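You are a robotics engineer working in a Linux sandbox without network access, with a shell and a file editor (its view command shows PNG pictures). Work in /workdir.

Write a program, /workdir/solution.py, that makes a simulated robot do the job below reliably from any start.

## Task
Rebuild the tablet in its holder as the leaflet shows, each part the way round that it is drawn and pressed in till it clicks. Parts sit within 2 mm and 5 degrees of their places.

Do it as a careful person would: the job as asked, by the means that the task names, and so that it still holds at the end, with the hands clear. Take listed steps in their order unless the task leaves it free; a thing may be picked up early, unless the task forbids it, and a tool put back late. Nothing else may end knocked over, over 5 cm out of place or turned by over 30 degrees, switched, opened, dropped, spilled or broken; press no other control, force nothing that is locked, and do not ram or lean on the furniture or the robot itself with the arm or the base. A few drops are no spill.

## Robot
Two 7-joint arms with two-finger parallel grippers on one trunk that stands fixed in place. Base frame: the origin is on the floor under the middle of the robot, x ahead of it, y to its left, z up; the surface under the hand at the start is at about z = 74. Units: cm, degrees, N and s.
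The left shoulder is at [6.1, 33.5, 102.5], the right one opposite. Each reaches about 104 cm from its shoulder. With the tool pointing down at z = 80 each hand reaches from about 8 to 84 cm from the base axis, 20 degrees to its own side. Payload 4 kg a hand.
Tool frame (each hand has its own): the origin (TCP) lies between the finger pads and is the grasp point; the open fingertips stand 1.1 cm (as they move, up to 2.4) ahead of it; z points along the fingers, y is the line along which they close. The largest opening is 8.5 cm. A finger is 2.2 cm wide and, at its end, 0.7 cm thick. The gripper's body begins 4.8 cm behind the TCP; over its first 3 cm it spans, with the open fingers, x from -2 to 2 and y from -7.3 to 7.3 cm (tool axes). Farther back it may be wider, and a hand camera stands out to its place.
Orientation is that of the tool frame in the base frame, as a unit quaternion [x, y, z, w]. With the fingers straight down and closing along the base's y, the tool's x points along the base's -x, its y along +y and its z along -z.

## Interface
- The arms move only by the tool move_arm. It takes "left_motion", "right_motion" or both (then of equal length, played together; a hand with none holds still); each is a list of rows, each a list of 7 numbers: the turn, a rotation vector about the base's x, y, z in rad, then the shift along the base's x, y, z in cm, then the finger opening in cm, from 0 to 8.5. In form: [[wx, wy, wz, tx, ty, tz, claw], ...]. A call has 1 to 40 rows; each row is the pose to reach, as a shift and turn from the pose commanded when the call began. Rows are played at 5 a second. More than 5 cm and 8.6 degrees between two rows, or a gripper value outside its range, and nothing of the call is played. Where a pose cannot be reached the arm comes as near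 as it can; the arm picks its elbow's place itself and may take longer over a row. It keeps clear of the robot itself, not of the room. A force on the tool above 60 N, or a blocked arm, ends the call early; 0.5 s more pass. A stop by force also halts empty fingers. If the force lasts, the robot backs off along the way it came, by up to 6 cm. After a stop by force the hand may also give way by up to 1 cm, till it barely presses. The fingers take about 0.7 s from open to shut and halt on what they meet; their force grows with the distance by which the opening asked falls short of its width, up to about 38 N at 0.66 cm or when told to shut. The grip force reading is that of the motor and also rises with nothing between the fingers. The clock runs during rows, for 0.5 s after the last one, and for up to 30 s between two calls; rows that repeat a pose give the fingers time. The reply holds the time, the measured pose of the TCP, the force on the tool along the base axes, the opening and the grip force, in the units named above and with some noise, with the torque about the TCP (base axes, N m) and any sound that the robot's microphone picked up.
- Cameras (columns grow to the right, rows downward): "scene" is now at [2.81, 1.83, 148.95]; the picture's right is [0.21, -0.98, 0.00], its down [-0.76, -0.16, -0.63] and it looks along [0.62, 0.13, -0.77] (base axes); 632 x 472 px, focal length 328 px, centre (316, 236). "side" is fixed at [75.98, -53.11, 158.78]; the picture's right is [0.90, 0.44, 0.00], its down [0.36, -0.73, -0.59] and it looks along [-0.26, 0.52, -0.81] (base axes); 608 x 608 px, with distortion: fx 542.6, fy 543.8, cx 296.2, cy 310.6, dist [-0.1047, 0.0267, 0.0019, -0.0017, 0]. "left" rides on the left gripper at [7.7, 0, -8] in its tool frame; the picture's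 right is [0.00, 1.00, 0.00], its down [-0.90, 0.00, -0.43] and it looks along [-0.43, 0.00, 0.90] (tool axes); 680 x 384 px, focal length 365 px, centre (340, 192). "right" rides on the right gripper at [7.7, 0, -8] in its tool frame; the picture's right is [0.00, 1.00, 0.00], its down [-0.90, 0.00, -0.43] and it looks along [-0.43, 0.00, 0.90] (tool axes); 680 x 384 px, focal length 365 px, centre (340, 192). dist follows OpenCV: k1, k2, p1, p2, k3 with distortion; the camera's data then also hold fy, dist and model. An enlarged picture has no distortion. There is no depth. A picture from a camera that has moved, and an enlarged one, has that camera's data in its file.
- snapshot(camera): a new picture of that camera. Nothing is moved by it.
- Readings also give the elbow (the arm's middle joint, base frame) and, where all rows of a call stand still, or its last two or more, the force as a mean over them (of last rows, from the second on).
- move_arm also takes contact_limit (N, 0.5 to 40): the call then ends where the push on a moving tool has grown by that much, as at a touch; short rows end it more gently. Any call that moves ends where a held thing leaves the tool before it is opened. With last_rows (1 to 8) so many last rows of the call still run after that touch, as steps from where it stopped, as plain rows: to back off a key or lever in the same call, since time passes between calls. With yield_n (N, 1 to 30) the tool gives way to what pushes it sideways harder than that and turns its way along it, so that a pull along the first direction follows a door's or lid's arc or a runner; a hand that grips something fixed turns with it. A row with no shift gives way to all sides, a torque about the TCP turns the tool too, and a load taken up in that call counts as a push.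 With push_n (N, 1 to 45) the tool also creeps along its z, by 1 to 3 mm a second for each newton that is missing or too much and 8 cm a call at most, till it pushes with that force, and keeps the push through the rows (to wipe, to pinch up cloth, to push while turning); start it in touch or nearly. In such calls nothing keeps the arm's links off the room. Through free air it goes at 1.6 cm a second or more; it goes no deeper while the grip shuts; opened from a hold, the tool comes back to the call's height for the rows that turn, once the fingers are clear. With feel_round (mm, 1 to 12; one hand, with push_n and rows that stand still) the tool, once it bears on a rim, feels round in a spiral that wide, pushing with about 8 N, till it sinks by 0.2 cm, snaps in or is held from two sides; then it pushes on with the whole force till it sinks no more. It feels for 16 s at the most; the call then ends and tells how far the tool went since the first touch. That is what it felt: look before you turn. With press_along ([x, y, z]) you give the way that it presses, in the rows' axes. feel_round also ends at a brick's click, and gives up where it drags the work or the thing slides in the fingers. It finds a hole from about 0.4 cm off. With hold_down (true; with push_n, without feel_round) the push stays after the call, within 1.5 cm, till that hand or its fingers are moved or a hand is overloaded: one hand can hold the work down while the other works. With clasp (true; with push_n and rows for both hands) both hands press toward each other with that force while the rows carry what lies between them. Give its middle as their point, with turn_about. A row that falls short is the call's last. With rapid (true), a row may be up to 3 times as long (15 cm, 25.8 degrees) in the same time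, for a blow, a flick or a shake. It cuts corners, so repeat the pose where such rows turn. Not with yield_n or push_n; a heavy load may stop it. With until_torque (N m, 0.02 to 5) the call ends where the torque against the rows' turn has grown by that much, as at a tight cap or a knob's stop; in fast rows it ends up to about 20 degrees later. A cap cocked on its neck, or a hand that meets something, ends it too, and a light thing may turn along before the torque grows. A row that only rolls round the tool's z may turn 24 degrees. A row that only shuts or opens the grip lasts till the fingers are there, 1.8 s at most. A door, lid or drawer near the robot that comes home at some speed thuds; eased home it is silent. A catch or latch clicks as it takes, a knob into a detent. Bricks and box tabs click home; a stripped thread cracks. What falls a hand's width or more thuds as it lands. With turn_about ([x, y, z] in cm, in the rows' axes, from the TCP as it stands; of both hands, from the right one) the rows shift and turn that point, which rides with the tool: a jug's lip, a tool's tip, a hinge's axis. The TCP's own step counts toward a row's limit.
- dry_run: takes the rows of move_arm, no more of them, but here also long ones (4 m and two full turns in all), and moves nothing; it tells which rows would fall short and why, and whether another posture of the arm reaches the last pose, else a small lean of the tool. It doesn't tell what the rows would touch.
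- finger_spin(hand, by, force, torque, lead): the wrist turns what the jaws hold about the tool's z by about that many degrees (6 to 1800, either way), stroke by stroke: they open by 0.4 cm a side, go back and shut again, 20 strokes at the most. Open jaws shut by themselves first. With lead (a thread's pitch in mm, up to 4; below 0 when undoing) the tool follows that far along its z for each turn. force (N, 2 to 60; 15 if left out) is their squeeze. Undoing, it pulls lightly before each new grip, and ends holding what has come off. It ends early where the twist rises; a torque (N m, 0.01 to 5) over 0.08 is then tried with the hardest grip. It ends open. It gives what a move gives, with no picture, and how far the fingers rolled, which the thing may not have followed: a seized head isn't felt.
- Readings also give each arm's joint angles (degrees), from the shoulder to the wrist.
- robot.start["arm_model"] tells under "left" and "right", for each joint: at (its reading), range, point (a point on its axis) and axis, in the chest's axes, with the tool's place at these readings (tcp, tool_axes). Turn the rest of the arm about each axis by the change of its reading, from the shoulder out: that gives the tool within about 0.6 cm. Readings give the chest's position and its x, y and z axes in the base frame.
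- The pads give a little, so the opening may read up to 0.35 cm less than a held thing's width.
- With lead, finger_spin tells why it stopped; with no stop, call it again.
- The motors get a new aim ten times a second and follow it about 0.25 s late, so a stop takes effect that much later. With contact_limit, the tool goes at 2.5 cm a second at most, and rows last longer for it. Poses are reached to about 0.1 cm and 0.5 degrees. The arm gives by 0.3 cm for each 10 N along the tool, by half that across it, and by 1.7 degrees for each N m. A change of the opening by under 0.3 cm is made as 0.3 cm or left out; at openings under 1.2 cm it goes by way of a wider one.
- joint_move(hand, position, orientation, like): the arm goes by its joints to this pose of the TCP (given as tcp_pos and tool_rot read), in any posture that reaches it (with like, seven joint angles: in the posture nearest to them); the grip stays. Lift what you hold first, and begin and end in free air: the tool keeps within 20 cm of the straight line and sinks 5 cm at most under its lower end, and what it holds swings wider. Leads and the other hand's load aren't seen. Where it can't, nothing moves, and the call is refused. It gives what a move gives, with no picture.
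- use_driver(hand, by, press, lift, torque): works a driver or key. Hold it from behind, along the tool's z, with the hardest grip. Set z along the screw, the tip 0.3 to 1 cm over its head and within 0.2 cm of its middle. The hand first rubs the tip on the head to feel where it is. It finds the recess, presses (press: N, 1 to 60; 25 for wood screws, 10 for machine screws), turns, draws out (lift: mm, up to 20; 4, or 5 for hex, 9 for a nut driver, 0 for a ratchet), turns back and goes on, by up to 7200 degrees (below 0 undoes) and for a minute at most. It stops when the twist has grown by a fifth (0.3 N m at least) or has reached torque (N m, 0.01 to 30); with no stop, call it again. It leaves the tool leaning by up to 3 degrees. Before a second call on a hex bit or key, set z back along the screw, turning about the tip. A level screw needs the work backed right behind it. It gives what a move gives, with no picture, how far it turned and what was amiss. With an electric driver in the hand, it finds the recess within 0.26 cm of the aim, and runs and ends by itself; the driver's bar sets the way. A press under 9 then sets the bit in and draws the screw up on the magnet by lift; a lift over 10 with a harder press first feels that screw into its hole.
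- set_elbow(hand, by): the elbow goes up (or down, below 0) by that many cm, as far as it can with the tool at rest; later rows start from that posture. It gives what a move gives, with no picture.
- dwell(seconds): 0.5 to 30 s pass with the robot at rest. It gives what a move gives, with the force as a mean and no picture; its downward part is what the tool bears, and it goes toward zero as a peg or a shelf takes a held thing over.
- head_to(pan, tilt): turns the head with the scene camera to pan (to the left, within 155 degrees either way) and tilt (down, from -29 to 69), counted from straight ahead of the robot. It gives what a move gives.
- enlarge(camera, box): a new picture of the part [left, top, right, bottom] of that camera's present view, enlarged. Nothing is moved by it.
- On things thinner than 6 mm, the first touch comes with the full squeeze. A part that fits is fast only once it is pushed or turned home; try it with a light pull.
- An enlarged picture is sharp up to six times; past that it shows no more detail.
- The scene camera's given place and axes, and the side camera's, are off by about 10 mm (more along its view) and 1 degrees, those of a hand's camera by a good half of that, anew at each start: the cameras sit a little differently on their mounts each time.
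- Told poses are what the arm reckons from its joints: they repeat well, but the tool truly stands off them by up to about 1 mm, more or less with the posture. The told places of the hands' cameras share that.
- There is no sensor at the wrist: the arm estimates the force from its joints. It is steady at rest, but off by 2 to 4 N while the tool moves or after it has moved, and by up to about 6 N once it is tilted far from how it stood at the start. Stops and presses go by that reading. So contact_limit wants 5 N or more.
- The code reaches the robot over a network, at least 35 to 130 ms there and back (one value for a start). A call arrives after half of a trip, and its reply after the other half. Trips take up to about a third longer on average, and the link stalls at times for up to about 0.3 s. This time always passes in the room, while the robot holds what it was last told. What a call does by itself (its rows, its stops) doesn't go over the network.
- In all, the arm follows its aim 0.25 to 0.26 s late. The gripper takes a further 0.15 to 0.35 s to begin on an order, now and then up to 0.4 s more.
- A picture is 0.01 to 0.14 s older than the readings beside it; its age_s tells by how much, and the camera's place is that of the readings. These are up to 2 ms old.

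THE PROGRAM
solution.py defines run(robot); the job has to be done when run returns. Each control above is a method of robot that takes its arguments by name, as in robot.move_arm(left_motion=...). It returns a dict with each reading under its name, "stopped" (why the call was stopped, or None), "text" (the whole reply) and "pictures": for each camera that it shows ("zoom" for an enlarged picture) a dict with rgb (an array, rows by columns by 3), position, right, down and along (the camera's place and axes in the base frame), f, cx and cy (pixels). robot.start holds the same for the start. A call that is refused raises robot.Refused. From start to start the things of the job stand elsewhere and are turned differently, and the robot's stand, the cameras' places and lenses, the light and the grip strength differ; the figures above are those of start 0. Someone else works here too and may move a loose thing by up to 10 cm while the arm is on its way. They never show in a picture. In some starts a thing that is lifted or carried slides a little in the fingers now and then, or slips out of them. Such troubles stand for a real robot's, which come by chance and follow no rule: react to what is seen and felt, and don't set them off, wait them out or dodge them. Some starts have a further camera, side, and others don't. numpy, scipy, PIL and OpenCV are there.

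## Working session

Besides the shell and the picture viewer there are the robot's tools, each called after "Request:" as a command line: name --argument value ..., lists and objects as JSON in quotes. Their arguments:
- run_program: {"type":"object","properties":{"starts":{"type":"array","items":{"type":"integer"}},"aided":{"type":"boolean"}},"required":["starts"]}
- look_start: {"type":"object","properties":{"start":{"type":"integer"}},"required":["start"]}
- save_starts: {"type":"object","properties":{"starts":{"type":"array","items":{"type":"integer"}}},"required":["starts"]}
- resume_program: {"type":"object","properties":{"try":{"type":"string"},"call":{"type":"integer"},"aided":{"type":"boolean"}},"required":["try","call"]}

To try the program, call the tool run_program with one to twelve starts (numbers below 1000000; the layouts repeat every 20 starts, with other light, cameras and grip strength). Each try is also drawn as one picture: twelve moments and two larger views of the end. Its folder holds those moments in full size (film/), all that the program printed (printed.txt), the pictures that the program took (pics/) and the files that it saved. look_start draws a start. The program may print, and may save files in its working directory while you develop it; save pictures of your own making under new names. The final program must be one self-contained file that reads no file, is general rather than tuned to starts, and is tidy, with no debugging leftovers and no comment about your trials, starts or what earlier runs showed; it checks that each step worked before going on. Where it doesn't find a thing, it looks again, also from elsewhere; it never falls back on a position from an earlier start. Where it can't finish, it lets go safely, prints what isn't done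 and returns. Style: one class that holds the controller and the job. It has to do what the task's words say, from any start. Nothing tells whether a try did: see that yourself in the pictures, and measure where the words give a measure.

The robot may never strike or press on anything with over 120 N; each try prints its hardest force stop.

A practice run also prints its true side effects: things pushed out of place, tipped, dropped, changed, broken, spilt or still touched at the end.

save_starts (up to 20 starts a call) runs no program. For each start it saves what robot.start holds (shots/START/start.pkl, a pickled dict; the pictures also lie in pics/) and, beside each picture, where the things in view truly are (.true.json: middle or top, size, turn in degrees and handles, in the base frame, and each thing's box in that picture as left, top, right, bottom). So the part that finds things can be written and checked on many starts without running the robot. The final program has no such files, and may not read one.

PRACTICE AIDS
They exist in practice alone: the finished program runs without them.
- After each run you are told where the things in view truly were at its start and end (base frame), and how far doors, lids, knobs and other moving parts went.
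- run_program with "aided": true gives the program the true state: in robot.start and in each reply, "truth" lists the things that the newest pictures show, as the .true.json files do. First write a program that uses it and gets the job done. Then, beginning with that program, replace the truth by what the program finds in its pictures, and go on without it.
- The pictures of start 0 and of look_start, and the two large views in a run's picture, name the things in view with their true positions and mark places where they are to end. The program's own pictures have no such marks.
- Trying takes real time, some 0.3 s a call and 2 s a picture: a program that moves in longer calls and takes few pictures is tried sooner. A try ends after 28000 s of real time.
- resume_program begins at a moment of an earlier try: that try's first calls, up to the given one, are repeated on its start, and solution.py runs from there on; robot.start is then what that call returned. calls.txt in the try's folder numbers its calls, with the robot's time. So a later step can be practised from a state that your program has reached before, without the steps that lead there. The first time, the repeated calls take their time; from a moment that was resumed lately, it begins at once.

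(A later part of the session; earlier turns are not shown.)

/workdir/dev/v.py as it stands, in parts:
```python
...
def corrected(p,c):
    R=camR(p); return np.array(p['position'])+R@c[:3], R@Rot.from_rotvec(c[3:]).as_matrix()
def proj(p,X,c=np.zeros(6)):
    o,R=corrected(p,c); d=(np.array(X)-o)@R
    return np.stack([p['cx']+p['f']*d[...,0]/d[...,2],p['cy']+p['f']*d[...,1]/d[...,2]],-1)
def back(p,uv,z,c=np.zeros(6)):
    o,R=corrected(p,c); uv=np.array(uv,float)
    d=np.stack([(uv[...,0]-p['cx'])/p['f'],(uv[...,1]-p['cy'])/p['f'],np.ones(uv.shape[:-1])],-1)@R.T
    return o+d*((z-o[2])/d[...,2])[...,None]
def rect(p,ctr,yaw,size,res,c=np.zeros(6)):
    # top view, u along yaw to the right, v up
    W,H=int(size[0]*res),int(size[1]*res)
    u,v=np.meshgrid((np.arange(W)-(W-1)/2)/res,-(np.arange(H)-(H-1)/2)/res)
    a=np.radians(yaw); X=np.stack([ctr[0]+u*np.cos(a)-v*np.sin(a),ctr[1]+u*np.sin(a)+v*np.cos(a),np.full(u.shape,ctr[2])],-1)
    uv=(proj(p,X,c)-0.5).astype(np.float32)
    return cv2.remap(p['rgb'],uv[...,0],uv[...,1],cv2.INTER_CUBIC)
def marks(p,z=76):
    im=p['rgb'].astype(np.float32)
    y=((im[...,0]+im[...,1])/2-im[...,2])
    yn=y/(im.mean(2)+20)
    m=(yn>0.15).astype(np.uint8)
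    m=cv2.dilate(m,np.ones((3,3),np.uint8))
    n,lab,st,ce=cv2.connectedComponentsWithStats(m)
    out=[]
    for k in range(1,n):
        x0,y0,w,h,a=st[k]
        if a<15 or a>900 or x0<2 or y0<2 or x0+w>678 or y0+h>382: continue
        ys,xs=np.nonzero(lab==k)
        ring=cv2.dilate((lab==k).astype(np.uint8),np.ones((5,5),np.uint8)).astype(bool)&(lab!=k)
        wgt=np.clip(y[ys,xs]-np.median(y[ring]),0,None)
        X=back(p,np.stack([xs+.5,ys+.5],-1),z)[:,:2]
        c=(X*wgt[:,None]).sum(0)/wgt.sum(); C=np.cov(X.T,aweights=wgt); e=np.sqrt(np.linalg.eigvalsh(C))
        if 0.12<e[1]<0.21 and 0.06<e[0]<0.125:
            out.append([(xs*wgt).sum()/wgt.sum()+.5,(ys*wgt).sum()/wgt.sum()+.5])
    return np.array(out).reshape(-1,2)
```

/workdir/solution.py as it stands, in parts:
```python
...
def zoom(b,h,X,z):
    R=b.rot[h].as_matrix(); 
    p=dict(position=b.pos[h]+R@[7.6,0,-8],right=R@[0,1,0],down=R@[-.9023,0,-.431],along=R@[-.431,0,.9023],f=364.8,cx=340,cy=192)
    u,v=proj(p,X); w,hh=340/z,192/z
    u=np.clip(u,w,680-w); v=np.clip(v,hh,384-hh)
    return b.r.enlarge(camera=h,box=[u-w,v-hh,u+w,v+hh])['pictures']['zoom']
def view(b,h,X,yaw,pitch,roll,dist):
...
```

```bash
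cd /workdir; sed -i 's/        X=back(p,np.stack(\[xs/        if wgt.sum()<50 or (wgt>0).sum()<8: continue\n        X=back(p,np.stack([xs/' dev/v.py
cat > dev/ba.py <<'E'
import sys; sys.path.insert(0,'dev')
from v import *
np.set_printoptions(precision=3,suppress=True,linewidth=160)
D=pickle.load(open('runs/005_start0/cal.pkl','rb'))
names='spkR spkL batR batL antenna motor charging reader board largecam headphone smallcam'.split()
p=D[0][1]; X=back(p,marks(p),76); L=X[[0,1,2,3,4,5,6,7,10,11,12,13]]
for hand in ('left','right'):
    V=[d[1] for d in D if d[0]==hand]
    obs=[]
    for p in V:
        m=marks(p); Y=back(p,m,76)
        best=None
        for i in range(len(Y)):
            for j in range(12):
                s=Y[i]-L[j]
                if np.linalg.norm(s)>2.5: continue
                d=np.linalg.norm(Y[:,None]-s-L[None],axis=2); sc=np.clip(0.5-d.min(0),0,None).sum()
                if best is None or sc>best[0]: best=(sc,d)
        d=best[1]; js=np.nonzero(d.min(0)<0.5)[0]; obs.append((js,m[d.argmin(0)[js]]))
    print([len(o[0]) for o in obs])
    def res(x,free):
        P=np.c_[x[7:31].reshape(12,2),np.full(12,x[6])]; r=[]
        for k,(p,(js,m)) in enumerate(zip(V,obs)):
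            Q=P
            if free:
                e=x[31+6*k:37+6*k]; c=P.mean(0); Q=Rot.from_rotvec(e[3:]).apply(P-c)+c+e[:3]
                r.append(np.r_[e[:3]/0.03,e[3:]/0.001]*0.15)
            r.append((proj(p,Q[js],x[:6])-m).ravel())
        return np.concatenate(r)
    for free in (0,1):
        x0=np.r_[np.zeros(6),76,L[:,:2].ravel(),np.zeros(6*len(V)*free)]
        s=least_squares(res,x0,args=(free,),loss='soft_l1',f_scale=0.3,x_scale='jac'); x=s.x
        print(hand,free,'rms',np.sqrt(np.mean(s.fun**2)),np.median(abs(s.fun)),'cam',x[:3],np.degrees(x[3:6]),'z',x[6])
    print(np.c_[x[31:].reshape(-1,6)[:,:3],np.degrees(x[31:].reshape(-1,6)[:,3:])])
    P=x[7:31].reshape(12,2); u=P[0]-P[1]; u/=np.linalg.norm(u); v=np.array([-u[1],u[0]]); c=(P[0]+P[1])/2
    print('mid speakers',c,np.degrees(np.arctan2(u[1],u[0])))
    for n,q in zip(names,P): print(n,np.array([(q-c)@u,(q-c)@v]),end='; ')
    print()
    np.save('dev/cam0_%s.npy'%hand,x[:6])
E
python3 dev/ba.py
```

```text
[12, 12, 12, 12, 11, 7, 11, 12, 12, 12, 12]
left 0 rms 0.3668175353008929 0.2781311084640947 cam [-0.095  0.699  0.113] [-0.254 -0.122 -0.097] z 75.96027525228243
left 1 rms 0.03955970610294991 0.023559619980586824 cam [-0.114  0.707  0.122] [-0.22  -0.07  -0.129] z 75.95111256519856
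[[-0.01  -0.009 -0.     0.013  0.003 -0.018]
 [ 0.001 -0.014  0.008 -0.007  0.013 -0.01 ]
 [-0.013  0.019 -0.009  0.007 -0.005  0.01 ]
 [-0.002  0.011  0.021  0.009 -0.025 -0.006]
 [-0.003 -0.028 -0.015 -0.021 -0.006  0.013]
 [-0.001 -0.006 -0.015 -0.017 -0.005  0.009]
 [-0.017  0.002 -0.009  0.006 -0.     0.014]
 [ 0.007 -0.008  0.001 -0.013 -0.006 -0.   ]
 [ 0.028  0.007  0.006  0.    -0.019 -0.01 ]
 [-0.005  0.005  0.     0.009  0.015  0.008]
 [ 0.019  0.019  0.012  0.011 -0.008 -0.01 ]]
mid speakers [56.307 11.99 ] -90.0029446218589
spkR [7.992 0.   ]; spkL [-7.992  0.   ]; batR [3.097 2.297]; batL [-3.097  2.297]; antenna [7.992 2.896]; motor [-7.992  3.295]; charging [8.191 5.395]; reader [-7.993  5.693]; board [-0.8   7.99]; largecam [-7.993  8.191]; headphone [8.392 8.292]; smallcam [5.995 8.29 ]; 
[12, 12, 12, 9, 11, 8, 11, 12, 7, 12, 12]
right 0 rms 0.7793982004835963 0.45725509433145817 cam [-0.075  0.429 -1.398] [ 0.156 -0.597  0.012] z 75.97231561167108
right 1 rms 0.06597669587178427 0.03166644524159491 cam [-0.063  0.328 -1.31 ] [ 0.12  -0.566  0.008] z 75.91213757226706
[[ 0.012 -0.045 -0.042 -0.032  0.011 -0.012]
 [-0.026 -0.017 -0.02  -0.012  0.018  0.007]
 [-0.019 -0.012 -0.032 -0.017  0.004 -0.004]
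 [-0.041 -0.042 -0.046 -0.052  0.024  0.006]
 [-0.034 -0.01  -0.009 -0.003  0.004  0.013]
 [ 0.016  0.029  0.014  0.008 -0.022 -0.012]
 [ 0.021  0.032  0.014  0.011 -0.009 -0.007]
 [-0.012  0.042  0.059  0.065 -0.001  0.016]
 [ 0.05  -0.025  0.03  -0.012 -0.03  -0.014]
 [ 0.01   0.008  0.008  0.021 -0.018  0.004]
 [ 0.023  0.043  0.025  0.025 -0.017  0.004]]
mid speakers [56.19  12.064] -89.94807293951737
spkR [8.016 0.   ]; spkL [-8.016  0.   ]; batR [3.106 2.304]; batL [-3.105  2.305]; antenna [8.017 2.905]; motor [-8.015  3.306]; charging [8.217 5.411]; reader [-8.015  5.709]; board [-0.801  8.015]; largecam [-8.015  8.213]; headphone [8.419 8.315]; smallcam [6.014 8.316]; 
```

```bash
cd /workdir
cat > dev/top.py <<'E'
import sys; sys.path.insert(0,'dev')
from v import *
ims=[]
for s in range(20):
    d=pickle.load(open(f'shots/{s}/start.pkl','rb'))
    res=3.6; ctr=(72,2,75.5); size=(110,76)
    p=d['pictures']['scene']
    im=rect(p,ctr,-90,size,res)
    for hnd in ('left','right'):
        q=dict(d['pictures'][hnd]); rgb=q['rgb'].copy(); rgb[245:,:235]=0; rgb[245:,445:]=0; q['rgb']=np.maximum(rgb,0)
        r=rect(q,ctr,-90,size,res); m=cv2.erode((r.min(2)>0).astype(np.uint8),np.ones((3,3)))>0; im[m]=r[m]
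    im=np.ascontiguousarray(im)
    for y0 in (33.5,-33.5):
        cv2.circle(im,(int(im.shape[1]/2-(y0-ctr[1])*res),int(im.shape[0]/2-(6.1-ctr[0])*res)),int(73*res),(255,255,0),1)
    cv2.putText(im,str(s),(3,15),0,0.6,(255,0,0),2); ims.append(im)
S=np.vstack([np.hstack(ims[i:i+5]) for i in range(0,20,5)]); cv2.imwrite('dev/a.png',S[...,::-1])
E
python3 dev/top.py
```

```text
(no output)
```

View /workdir/dev/a.png

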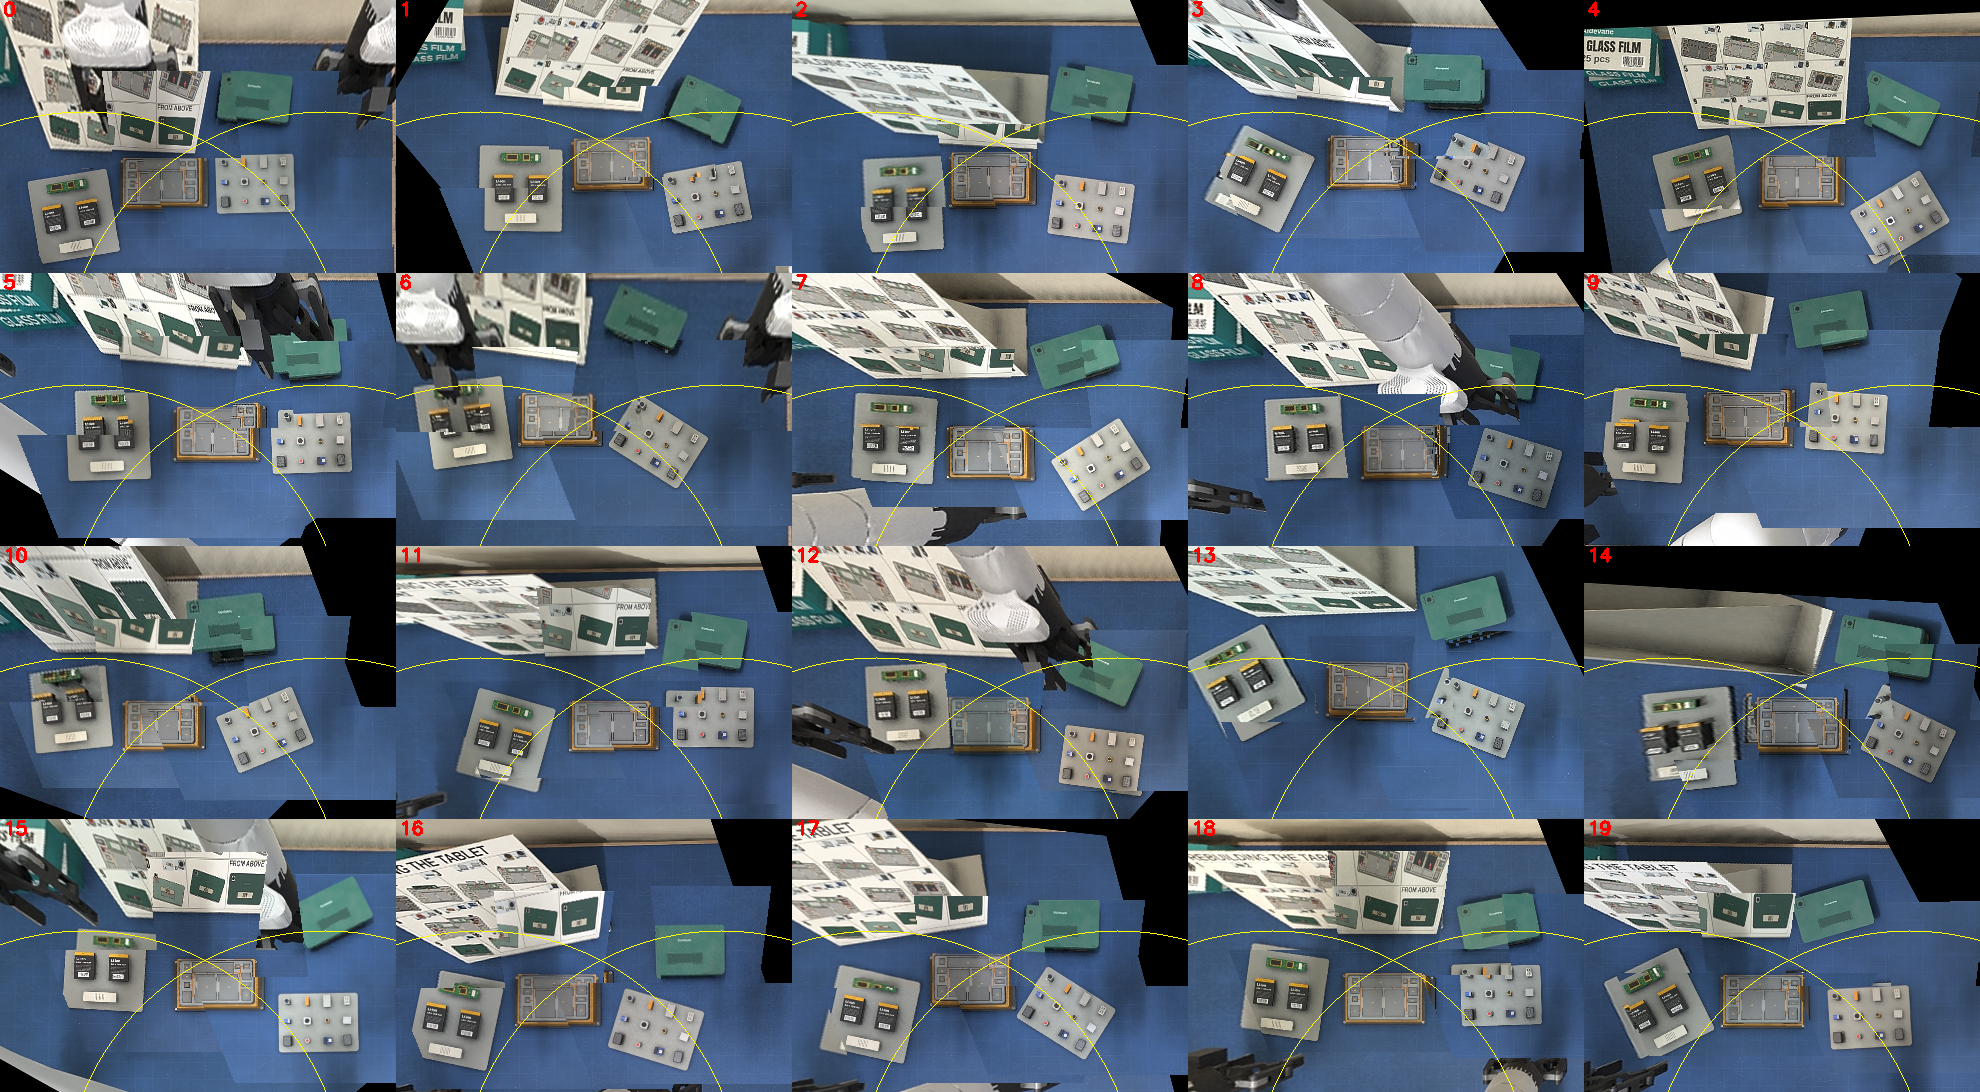

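```bash
cd /workdir; cat > dev/base.py <<'E'
import numpy as np, cv2, pickle
from scipy.spatial.transform import Rotation as Rot
np.set_printoptions(precision=3,suppress=True,linewidth=200)
DOWN=Rot.from_quat([0,1,0,0])
def ori(yaw=0,pitch=0,roll=0):
    # pitch>0 leans the fingers forward
    return Rot.from_euler('z',yaw,degrees=True)*Rot.from_euler('x',roll,degrees=True)*Rot.from_euler('y',-pitch,degrees=True)*DOWN
def tip(w): return 2.4-5.715+np.sqrt(5.715**2-((w-1.4)/2)**2)
def proj(p,X):
    d=np.array(X)-p['position']; z=d@p['along']
    return np.array([p['cx']+p['f']*(d@p['right'])/z,p['cy']+p['f']*(d@p['down'])/z])
class B:
    def __init__(s,robot):
        s.r=robot; s.last=robot.start; s.out={}
        s.claw={h:8.5 for h in('left','right')}
    def pos(s,h): return np.array(s.last[h+'_tcp_pos'],float)
    def rot(s,h): return Rot.from_quat(s.last[h+'_tool_rot'])
    def go(s,h,p=None,R=None,claw=None,step=4.0,hold=0,rel=None,**kw):
        claw=s.claw[h] if claw is None else claw
        d=np.zeros(3) if p is None else np.array(p,float)-s.pos(h)
        if rel is not None: d=np.array(rel,float)
        w=np.zeros(3) if R is None else (R*s.rot(h).inv()).as_rotvec()
        n=int(max(1,np.ceil(np.linalg.norm(d)/step),np.ceil(np.degrees(np.linalg.norm(w))/8)))
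        rows=[[*(w*k/n),*(d*k/n),claw] for k in list(range(1,n+1))+[n]*hold]
        s.last=s.r.move_arm(**{h+'_motion':[[float(x) for x in r] for r in rows]},**kw)
        s.claw[h]=claw
        return s.last
    def say(s,h,tag=''):
        r=s.last
        extra=[l for l in r['text'].split('\n') if not l.startswith(('left','right','time','chest','head'))]
        print(tag,'t',r['time_s'],r[h+'_tcp_pos'],'F',r[h+'_force'],'w',r[h+'_grip_width'],r[h+'_grip_force'],'q4',r[h+'_joint angles'][3],[e[:110] for e in extra])
    def zoom(s,h,X,z,name=None):
        R=s.rot(h).as_matrix()
        p=dict(position=s.pos(h)+R@[7.6,0,-8],right=R@[0,1,0],down=R@[-.9023,0,-.431],along=R@[-.431,0,.9023],f=364.8,cx=340,cy=192)
        c=CAM0[h]; Rc=np.array([p['right'],p['down'],p['along']]).T; p['position']=p['position']+Rc@c[:3]
        Rc=Rc@Rot.from_rotvec(c[3:]).as_matrix(); p['right'],p['down'],p['along']=Rc.T
        u,v=proj(p,X); w,hh=340/z,192/z
        u=np.clip(u,w,680-w); v=np.clip(v,hh,384-hh)
        q=s.r.enlarge(camera=h,box=[u-w,v-hh,u+w,v+hh])['pictures']['zoom']
        if name:
            s.out[name]=dict(q,hand=h); pickle.dump(s.out,open('out.pkl','wb'))
        return q
    def camto(s,h,C,R,**kw):
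        return s.go(h,np.array(C)-R.apply([7.6,0,-8]),R,**kw)
CAM0={'left':np.r_[-0.114,0.707,0.122,np.radians([-0.22,-0.07,-0.129])],'right':np.r_[-0.063,0.328,-1.31,np.radians([0.12,-0.566,0.008])]}
E
cat dev/base.py > solution.py; cat >> solution.py <<'E'
def run(robot):
    b=B(robot)
    h='left'
    b.camto(h,[43,19,92],ori(0,45)); b.camto(h,[43,19,80],ori(0,45),hold=2); b.say(h)
    b.zoom(h,[54,20,76],6,'corner'); b.zoom(h,[56,15,76],6,'gap')
    b.camto(h,[43,19,78],ori(0,52),hold=2); b.say(h)
    b.zoom(h,[54,20,76],6,'corner_low');b.zoom(h,[56,17.5,76],6,'gap_low')
    b.go(h,rel=[0,0,10])
    b.camto(h,[46,38,88],ori(0,52)); b.camto(h,[40,35,79.5],ori(0,52),hold=2)
    b.zoom(h,[59,37,75.7],6,'board_low'); b.zoom(h,[43,36,75.7],2,'plate_low')
    b.go(h,rel=[0,0,10])
    h='right'
    b.camto(h,[66,-14,92],ori(0,45)); b.camto(h,[66,-14,81],ori(0,45),hold=2); b.say(h)
    b.zoom(h,[80,-17,77.2],6,'cov_rim'); b.zoom(h,[76,-14,77.2],2,'cov_front')
    b.go(h,rel=[0,0,8])
    b.camto(h,[70,-36,88],ori(50,62)); b.camto(h,[70,-36,76.5],ori(50,62),hold=2); b.say(h)
    b.zoom(h,[76,-23,76.8],6,'cov_under'); b.zoom(h,[78,-20,76.5],2,'cov_under2')
    b.go(h,rel=[0,0,12])
    b.camto(h,[72,-14,104],ori(0,10),hold=2); b.say(h)
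    b.zoom(h,[82.5,-14.1,77.2],2,'cov_top')
    # small corrections
    b.go(h,[55,-15,85],ori())
    for k in range(8):
        t=np.array([55,-15,85])+[0.3*(k//2),0.1*(k//2),-0.2*(k//2)]
        b.go(h,t,ori(),hold=1); print(k,b.pos(h)-t,np.degrees((b.rot(h)*ori().inv()).as_rotvec()))
E
```

```text
(no output)
```

Request:
run_program --starts '[0]' --aided true

```text
start 0: the program ran to its end; ended at 42 s after 34 calls; force stops 0; side effects: none; picture: runs/006_start0/film.png
truly, at the start (base frame, cm): main board middle [59.0, 38.5, 75.7], turned -80.0 degrees; large camera middle [65.0, -5.4, 75.8], turned -91.0 degrees; small camera middle [59.6, -16.7, 75.8], turned -92.0 degrees; card reader middle [65.4, -22.2, 75.7], turned 5.0 degrees; vibration motor middle [53.9, -11.3, 75.7], turned -87.0 degrees; headphone socket middle [59.4, -5.5, 75.8], turned -86.0 degrees; charging board middle [54.0, -16.9, 75.7], turned -87.0 degrees; antenna module middle [65.1, -11.0, 75.7], turned 1.0 degrees; loudspeaker middle [53.8, -5.7, 75.8], turned -88.0 degrees; loudspeaker middle [54.2, -22.5, 75.8], turned -85.0 degrees; tablet battery middle [49.7, 41.8, 75.7], turned -79.0 degrees; tablet battery middle [51.3, 32.3, 75.7], turned -79.0 degrees; wide shield middle [65.2, -16.6, 75.7], turned 2.0 degrees; small shield middle [59.8, -22.3, 75.7], turned -92.0 degrees; back cover middle [82.5, -14.1, 77.0], turned -96.0 degrees; camera window middle [59.5, -11.1, 75.7], turned -91.0 degrees
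truly, at the end (base frame, cm): main board middle [59.0, 38.5, 75.7], turned -80.0 degrees; large camera middle [65.0, -5.4, 75.8], turned -91.0 degrees; small camera middle [59.6, -16.7, 75.8], turned -92.0 degrees; card reader middle [65.4, -22.2, 75.7], turned 5.0 degrees; vibration motor middle [53.9, -11.3, 75.7], turned -87.0 degrees; headphone socket middle [59.4, -5.5, 75.8], turned -86.0 degrees; charging board middle [54.0, -16.9, 75.7], turned -87.0 degrees; antenna module middle [65.1, -11.0, 75.7], turned 1.0 degrees; loudspeaker middle [53.8, -5.7, 75.8], turned -88.0 degrees; loudspeaker middle [54.2, -22.5, 75.8], turned -85.0 degrees; tablet battery middle [49.7, 41.8, 75.7], turned -79.0 degrees; tablet battery middle [51.3, 32.3, 75.7], turned -79.0 degrees; wide shield middle [65.2, -16.6, 75.7], turned 2.0 degrees; small shield middle [59.8, -22.3, 75.7], turned -92.0 degrees; back cover middle [82.5, -14.1, 77.0], turned -96.0 degrees; camera window middle [59.5, -11.1, 75.7], turned -91.0 degrees
 t 4.8 [54.04, 19.0, 79.65] F [0.4, 0.7, -1.3] w 8.52 0.0 q4 134.4 []
 t 6.5 [53.96, 18.95, 79.16] F [0.5, 1.1, -1.0] w 8.52 0.1 q4 138.1 []
 t 17.7 [76.99, -14.0, 80.79] F [0.8, -1.3, 3.4] w 8.52 0.0 q4 89.0 []
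 t 24.1 [76.81, -27.8, 79.38] F [1.9, -0.9, 0.8] w 8.52 0.0 q4 80.4 []
 t 29.0 [80.55, -15.1, 96.99] F [-1.5, -0.8, 0.7] w 8.52 0.0 q4 9.6 []
0 [-0.18  0.04 -0.04] [-0.115  0.115  0.115]
1 [ 0.   -0.03  0.04] [ 0.344 -0.115 -0.229]
2 [ 0.06 -0.07 -0.02] [ 0.344 -0.115 -0.229]
3 [ 0.02  0.05 -0.05] [-0.229 -0.229  0.344]
4 [-0.1  -0.01  0.06] [-0.344  0.229 -0.229]
5 [0.08 0.02 0.01] [0.229 0.    0.115]
6 [-0.05 -0.04 -0.03] [0.229 0.    0.115]
7 [0.01 0.05 0.03] [-0.344 -0.115  0.115]
```

```bash
cd /workdir; cat > dev/show.py <<'E'
import sys,pickle,cv2,numpy as np,glob
run=sorted(glob.glob('runs/*'))[-1] if sys.argv[1]=='-' else sys.argv[1]
D=pickle.load(open(run+'/out.pkl','rb')); cols=int(sys.argv[2]); sc=float(sys.argv[3])
names=sys.argv[4:] or list(D)
ims=[]
for n in names:
    im=np.ascontiguousarray(D[n]['rgb'][::-1,::-1,::-1]); im=cv2.resize(im,None,fx=sc,fy=sc,interpolation=cv2.INTER_AREA if sc<1 else cv2.INTER_CUBIC)
    cv2.putText(im,n,(3,14),0,0.5,(0,255,255),1); ims.append(im)
while len(ims)%cols: ims.append(ims[0]*0)
cv2.imwrite('dev/a.png',np.vstack([np.hstack(ims[i:i+cols]) for i in range(0,len(ims),cols)]))
E
python3 dev/show.py - 3 1
```

```text
(no output)
```

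View /workdir/dev/a.png

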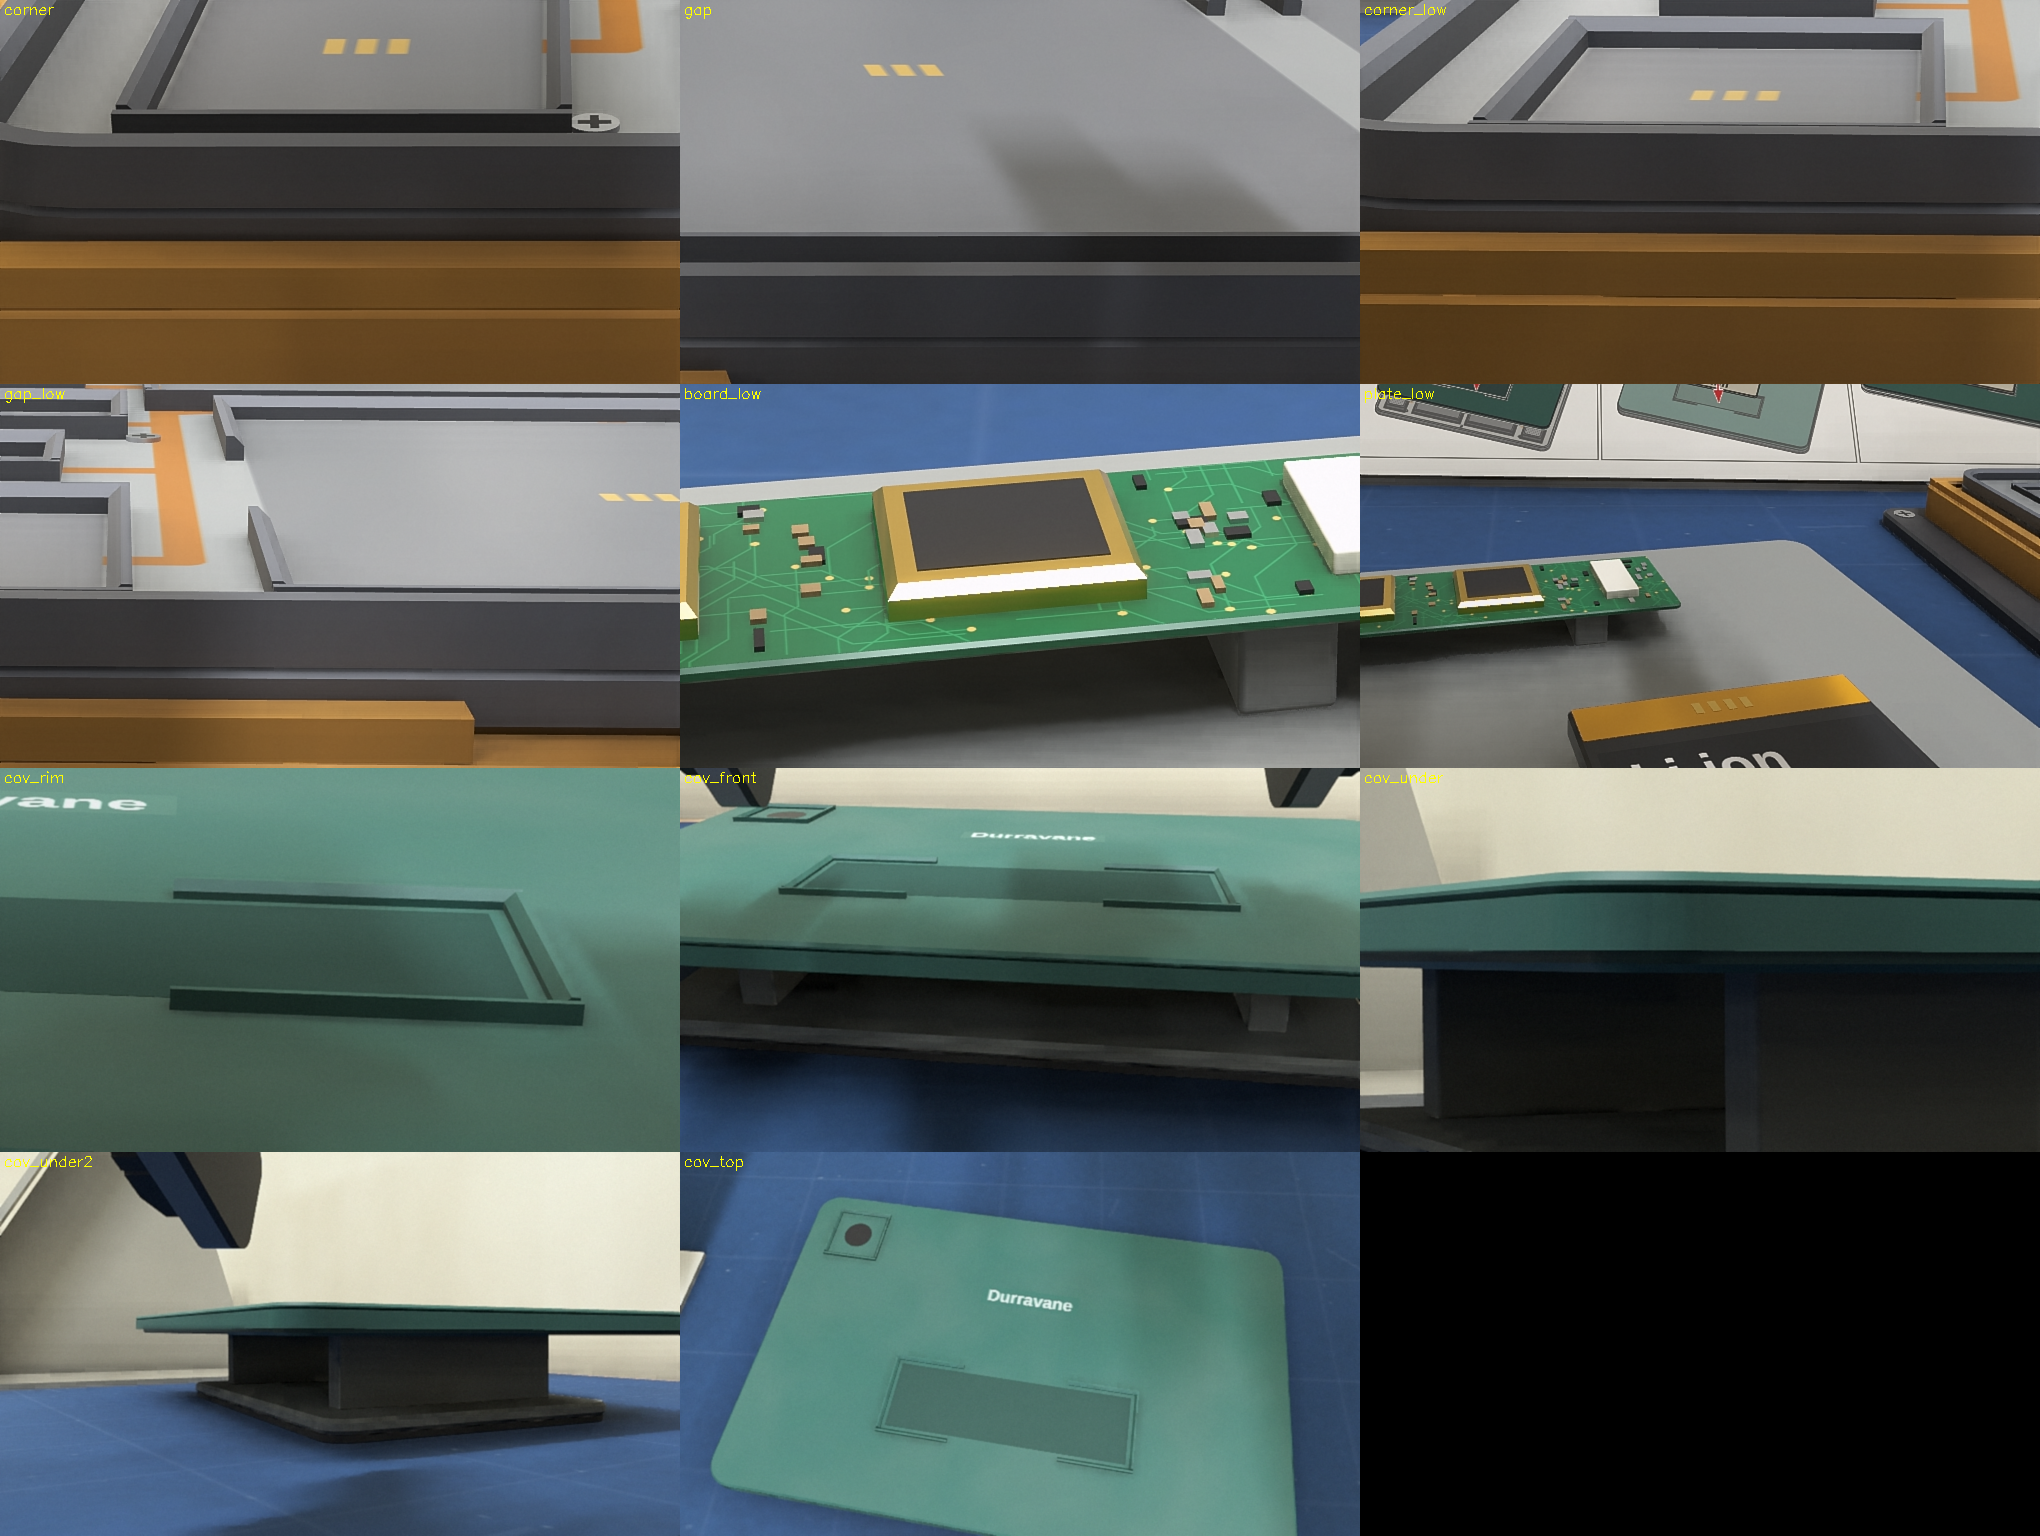

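```bash
cd /workdir
cat dev/base.py > solution.py; cat >> solution.py <<'E'
def run(robot):
    b=B(robot)
    h='right'
    b.go(h,[55,-15,85],ori(),hold=2)
    p0=b.pos(h); c=np.zeros(3)
    def st(d,**k):
        b.go(h,rel=d,**k); c[:]+=d
        print(d,np.round(b.pos(h)-p0-c,2),np.round(np.degrees((b.rot(h)*ori().inv()).as_rotvec()),1),b.last[h+'_force'])
    for k in range(3): st([0,0,0])
    for k in range(8): st([0.02,0,0])
    for k in range(8): st([-0.02,0,0])
    for k in range(5): st([0,0.05,0])
    for k in range(6): st([0,0,-0.1])
    for k in range(3): st([0,0,-1]); st([0,0,1])
    for k in range(3):
        robot.dwell(seconds=1); b.last=robot.dwell(seconds=1); print(b.pos(h)-p0-c)
E
```

```text
(no output)
```

Request:
run_program --starts '[0]' --aided true

```text
start 0: the program ran to its end; ended at 43 s after 43 calls; force stops 0; side effects: none; picture: runs/007_start0/film.png
truly, at the start (base frame, cm): main board middle [59.0, 38.5, 75.7], turned -80.0 degrees; large camera middle [65.0, -5.4, 75.8], turned -91.0 degrees; small camera middle [59.6, -16.7, 75.8], turned -92.0 degrees; card reader middle [65.4, -22.2, 75.7], turned 5.0 degrees; vibration motor middle [53.9, -11.3, 75.7], turned -87.0 degrees; headphone socket middle [59.4, -5.5, 75.8], turned -86.0 degrees; charging board middle [54.0, -16.9, 75.7], turned -87.0 degrees; antenna module middle [65.1, -11.0, 75.7], turned 1.0 degrees; loudspeaker middle [53.8, -5.7, 75.8], turned -88.0 degrees; loudspeaker middle [54.2, -22.5, 75.8], turned -85.0 degrees; tablet battery middle [49.7, 41.8, 75.7], turned -79.0 degrees; tablet battery middle [51.3, 32.3, 75.7], turned -79.0 degrees; wide shield middle [65.2, -16.6, 75.7], turned 2.0 degrees; small shield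 middle [59.8, -22.3, 75.7], turned -92.0 degrees; back cover middle [82.5, -14.1, 77.0], turned -96.0 degrees; camera window middle [59.5, -11.1, 75.7], turned -91.0 degrees
truly, at the end (base frame, cm): main board middle [59.0, 38.5, 75.7], turned -80.0 degrees; large camera middle [65.0, -5.4, 75.8], turned -91.0 degrees; small camera middle [59.6, -16.7, 75.8], turned -92.0 degrees; card reader middle [65.4, -22.2, 75.7], turned 5.0 degrees; vibration motor middle [53.9, -11.3, 75.7], turned -87.0 degrees; headphone socket middle [59.4, -5.5, 75.8], turned -86.0 degrees; charging board middle [54.0, -16.9, 75.7], turned -87.0 degrees; antenna module middle [65.1, -11.0, 75.7], turned 1.0 degrees; loudspeaker middle [53.8, -5.7, 75.8], turned -88.0 degrees; loudspeaker middle [54.2, -22.5, 75.8], turned -85.0 degrees; tablet battery middle [49.7, 41.8, 75.7], turned -79.0 degrees; tablet battery middle [51.3, 32.3, 75.7], turned -79.0 degrees; wide shield middle [65.2, -16.6, 75.7], turned 2.0 degrees; small shield middle [59.8, -22.3, 75.7], turned -92.0 degrees; back cover middle [82.5, -14.1, 77.0], turned -96.0 degrees; camera window middle [59.5, -11.1, 75.7], turned -91.0 degrees
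[0, 0, 0] [0.01 0.   0.03] [0.1 0.  0.1] [0.0, -1.3, 0.4]
[0, 0, 0] [0.   0.   0.03] [0.1 0.  0.1] [0.0, -1.3, 0.5]
[0, 0, 0] [0.   0.   0.02] [0.1 0.  0.1] [0.0, -1.3, 0.5]
[0.02, 0, 0] [-0.02  0.    0.03] [0.1 0.  0.1] [0.0, -1.4, 0.5]
[0.02, 0, 0] [0.1  0.04 0.04] [0.1 0.  0.1] [-0.3, -1.7, 0.2]
[0.02, 0, 0] [0.07 0.04 0.03] [0.1 0.  0.1] [-0.3, -1.7, 0.2]
[0.02, 0, 0] [0.05 0.04 0.04] [0.1 0.  0.1] [-0.3, -1.6, 0.2]
[0.02, 0, 0] [0.03 0.04 0.03] [0.1 0.  0.1] [-0.3, -1.6, 0.2]
[0.02, 0, 0] [0.01 0.04 0.03] [0.1 0.  0.1] [-0.2, -1.6, 0.2]
[0.02, 0, 0] [-0.01  0.04  0.03] [0.1 0.  0.1] [-0.3, -1.6, 0.2]
[0.02, 0, 0] [0.05 0.06 0.02] [0.1 0.  0.1] [-0.1, -1.2, 0.3]
[-0.02, 0, 0] [0.07 0.05 0.02] [0.1 0.  0.1] [-0.1, -1.2, 0.4]
[-0.02, 0, 0] [0.09 0.05 0.03] [0.1 0.  0.1] [-0.2, -1.2, 0.3]
[-0.02, 0, 0] [-0.01  0.02  0.01] [0.1 0.  0.1] [0.1, -1.1, 0.7]
[-0.02, 0, 0] [0.03 0.03 0.02] [0.1 0.  0.1] [0.1, -1.1, 0.7]
[-0.02, 0, 0] [0.05 0.03 0.02] [0.1 0.  0.1] [0.1, -1.1, 0.7]
[-0.02, 0, 0] [0.07 0.03 0.02] [0.1 0.  0.1] [0.1, -1.1, 0.7]
[-0.02, 0, 0] [0.09 0.03 0.02] [0.1 0.  0.1] [0.1, -1.1, 0.7]
[-0.02, 0, 0] [0.01 0.   0.03] [0.1 0.  0.1] [-0.5, -0.9, 0.6]
[0, 0.05, 0] [ 0.02 -0.04  0.03] [0.1 0.  0.1] [-0.5, -0.8, 0.6]
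[0, 0.05, 0] [0.08 0.05 0.04] [0.1 0.  0.1] [-0.8, 0.1, 0.7]
[0, 0.05, 0] [ 0.07 -0.01  0.03] [0.1 0.  0.1] [-0.9, 0.1, 0.7]
[0, 0.05, 0] [0.04 0.05 0.01] [0.1 0.  0.1] [-0.3, 0.0, 0.5]
[0, 0.05, 0] [ 0.04 -0.01  0.01] [0.1 0.  0.1] [-0.3, 0.0, 0.5]
[0, 0, -0.1] [ 0.05 -0.02  0.01] [0.1 0.  0.1] [-0.4, 0.2, 0.8]
[0, 0, -0.1] [ 0.04 -0.02  0.01] [0.1 0.  0.1] [0.0, 0.1, 0.3]
[0, 0, -0.1] [ 0.06 -0.03  0.01] [0.1 0.  0.1] [-0.1, -0.1, 0.3]
[0, 0, -0.1] [ 0.03 -0.03  0.01] [0.1 0.  0.1] [-0.4, -0.2, 0.2]
[0, 0, -0.1] [ 0.04 -0.02  0.  ] [0.1 0.  0.1] [0.3, -0.2, -0.4]
[0, 0, -0.1] [ 0.04 -0.01 -0.02] [0.1 0.  0.1] [0.0, -0.1, 0.2]
[0, 0, -1] [ 0.07 -0.02  0.01] [0. 0. 0.] [-0.8, -0.7, -0.9]
[0, 0, 1] [0.04 0.02 0.07] [0.1 0.  0.1] [0.0, -1.9, -0.3]
[0, 0, -1] [ 0.02 -0.01  0.03] [0. 0. 0.] [0.0, -2.5, -0.1]
[0, 0, 1] [0.04 0.01 0.05] [0.1 0.  0.1] [0.4, -2.1, 0.1]
[0, 0, -1] [ 0.02 -0.02  0.01] [0. 0. 0.] [-1.0, -1.0, 0.1]
[0, 0, 1] [0.05 0.01 0.05] [0.1 0.  0.1] [-0.6, -0.9, 0.0]
[0.05 0.   0.01]
[0.05 0.   0.01]
[ 0.05 -0.01  0.01]
```

```bash
cd /workdir
python3 - <<'E'
s=open('dev/base.py').read()
a=s.index('class B:'); b=s.index('    def say(')
s=s[:a]+'''class B:
    def __init__(s,robot):
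        s.r=robot; s.last=robot.start; s.out={}
        s.claw={h:float(np.clip(s.last[h+'_grip_width'],0,8.5)) for h in('left','right')}
        s.cp={h:s.pos(h) for h in s.claw}; s.cr={h:s.rot(h) for h in s.claw}
    def pos(s,h): return np.array(s.last[h+'_tcp_pos'],float)
    def rot(s,h): return Rot.from_quat(s.last[h+'_tool_rot'])
    def go(s,h,p=None,R=None,claw=None,step=4.0,hold=0,rel=None,**kw):
        claw=s.claw[h] if claw is None else claw
        d=np.zeros(3) if p is None else np.array(p,float)-s.cp[h]
        if rel is not None: d=np.array(rel,float)
        w=np.zeros(3) if R is None else (R*s.cr[h].inv()).as_rotvec()
        n=int(max(1,np.ceil(np.linalg.norm(d)/step),np.ceil(np.degrees(np.linalg.norm(w))/8)))
        rows=[[*(w*k/n),*(d*k/n),claw] for k in list(range(1,n+1))+[n]*hold]
        s.last=s.r.move_arm(**{h+'_motion':[[float(x) for x in r] for r in rows]},**kw)
        s.claw[h]=claw
        if s.last['stopped'] and np.linalg.norm(d)>0:
            k=np.clip((s.pos(h)-s.cp[h])@d/(d@d),0,1); d=d*k; w=w*k
        s.cp[h]=s.cp[h]+d; s.cr[h]=Rot.from_rotvec(w)*s.cr[h]
        if 'push_n' in kw or (np.linalg.norm(s.pos(h)-s.cp[h])>0.25 and np.linalg.norm(s.last[h+'_force'])<6):
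            print('resync',s.pos(h)-s.cp[h]); s.cp[h]=s.pos(h); s.cr[h]=s.rot(h)
        return s.last
'''+s[b:]
s+='''
def truth(b,name,k=0):
    t=[x for x in b.last.get('truth',[]) if x['name']==name]
    return [(x['centre'],x['yaw'],x['tilt']) for x in t]
'''
open('dev/base.py','w').write(s)
E
cat dev/base.py > solution.py; cat >> solution.py <<'E'
def trial(b,h,name,src,yaw,w,grip,dst,dyaw,floor,thick,squeeze):
    # yaw: turn of the hand from the default
    b.go(h,[src[0],src[1],81],ori(yaw),claw=w+1.0,hold=1)
    z=75.5+grip+tip(w)
    b.go(h,[src[0],src[1],z],step=1.5,hold=1)
    b.go(h,claw=max(0,w-squeeze),hold=2); b.say(h,name+' grip')
    b.zoom(h,[*src,75.8],4,name+'_grip')
    b.go(h,rel=[0,0,2.5],step=1)
    b.go(h,[dst[0],dst[1],floor+grip+tip(w)+1.0],ori(dyaw),hold=1); b.say(h,'above')
    b.zoom(h,[*dst,floor+1],4,name+'_above')
    b.go(h,rel=[0,0,-1.3],step=0.1,contact_limit=6); b.say(h,'down'); print('  part bottom over floor',b.pos(h)[2]-tip(w)-grip-floor)
    b.zoom(h,[*dst,floor+.2],4,name+'_in')
    b.go(h,claw=w+0.5,hold=2); b.say(h,'open')
    b.go(h,rel=[0,0,1.5]); b.go(h,claw=0.3,hold=2)
    b.zoom(h,[*dst,floor+.2],4,name+'_left'); print(truth(b,name))
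    b.go(h,[dst[0],dst[1],floor+thick+2.4+0.4])
    b.go(h,rel=[0,0,-0.8],step=0.1,contact_limit=6); b.say(h,'touch')
    for k in range(5):
        b.go(h,rel=[0,0,-0.25],hold=1); b.say(h,'press')
        if 'click' in b.last['text']: break
    b.go(h,rel=[0,0,4])
def run(robot):
    b=B(robot)
    b.go('left',[45,40,105])
    h='right'
    b.go(h,[58.5,9,81],ori(),claw=1.4,hold=2); b.go(h,rel=[0,0,-2])
    b.go(h,rel=[0,0,-1.3],step=0.1,contact_limit=6); b.say(h,'floor'); b.go(h,rel=[0,0,3])
    M=np.array([56.19,12.06])
    def P(u,v): return M+[v,-u]
    trial(b,h,'loudspeaker',(53.8,-5.7),2,2.2,0.25,P(8,0),0,75.93,0.6,0.3)
    trial(b,h,'charging board',(54.0,-16.9),93,2.0,0.2,P(8.2,5.4),90,75.93,0.5,0.3)
    trial(b,h,'small camera',(59.6,-16.7),-2,1.0,0.25,P(6,8.3),0,75.93,0.5,0.3)
E
```

```text
(no output)
```

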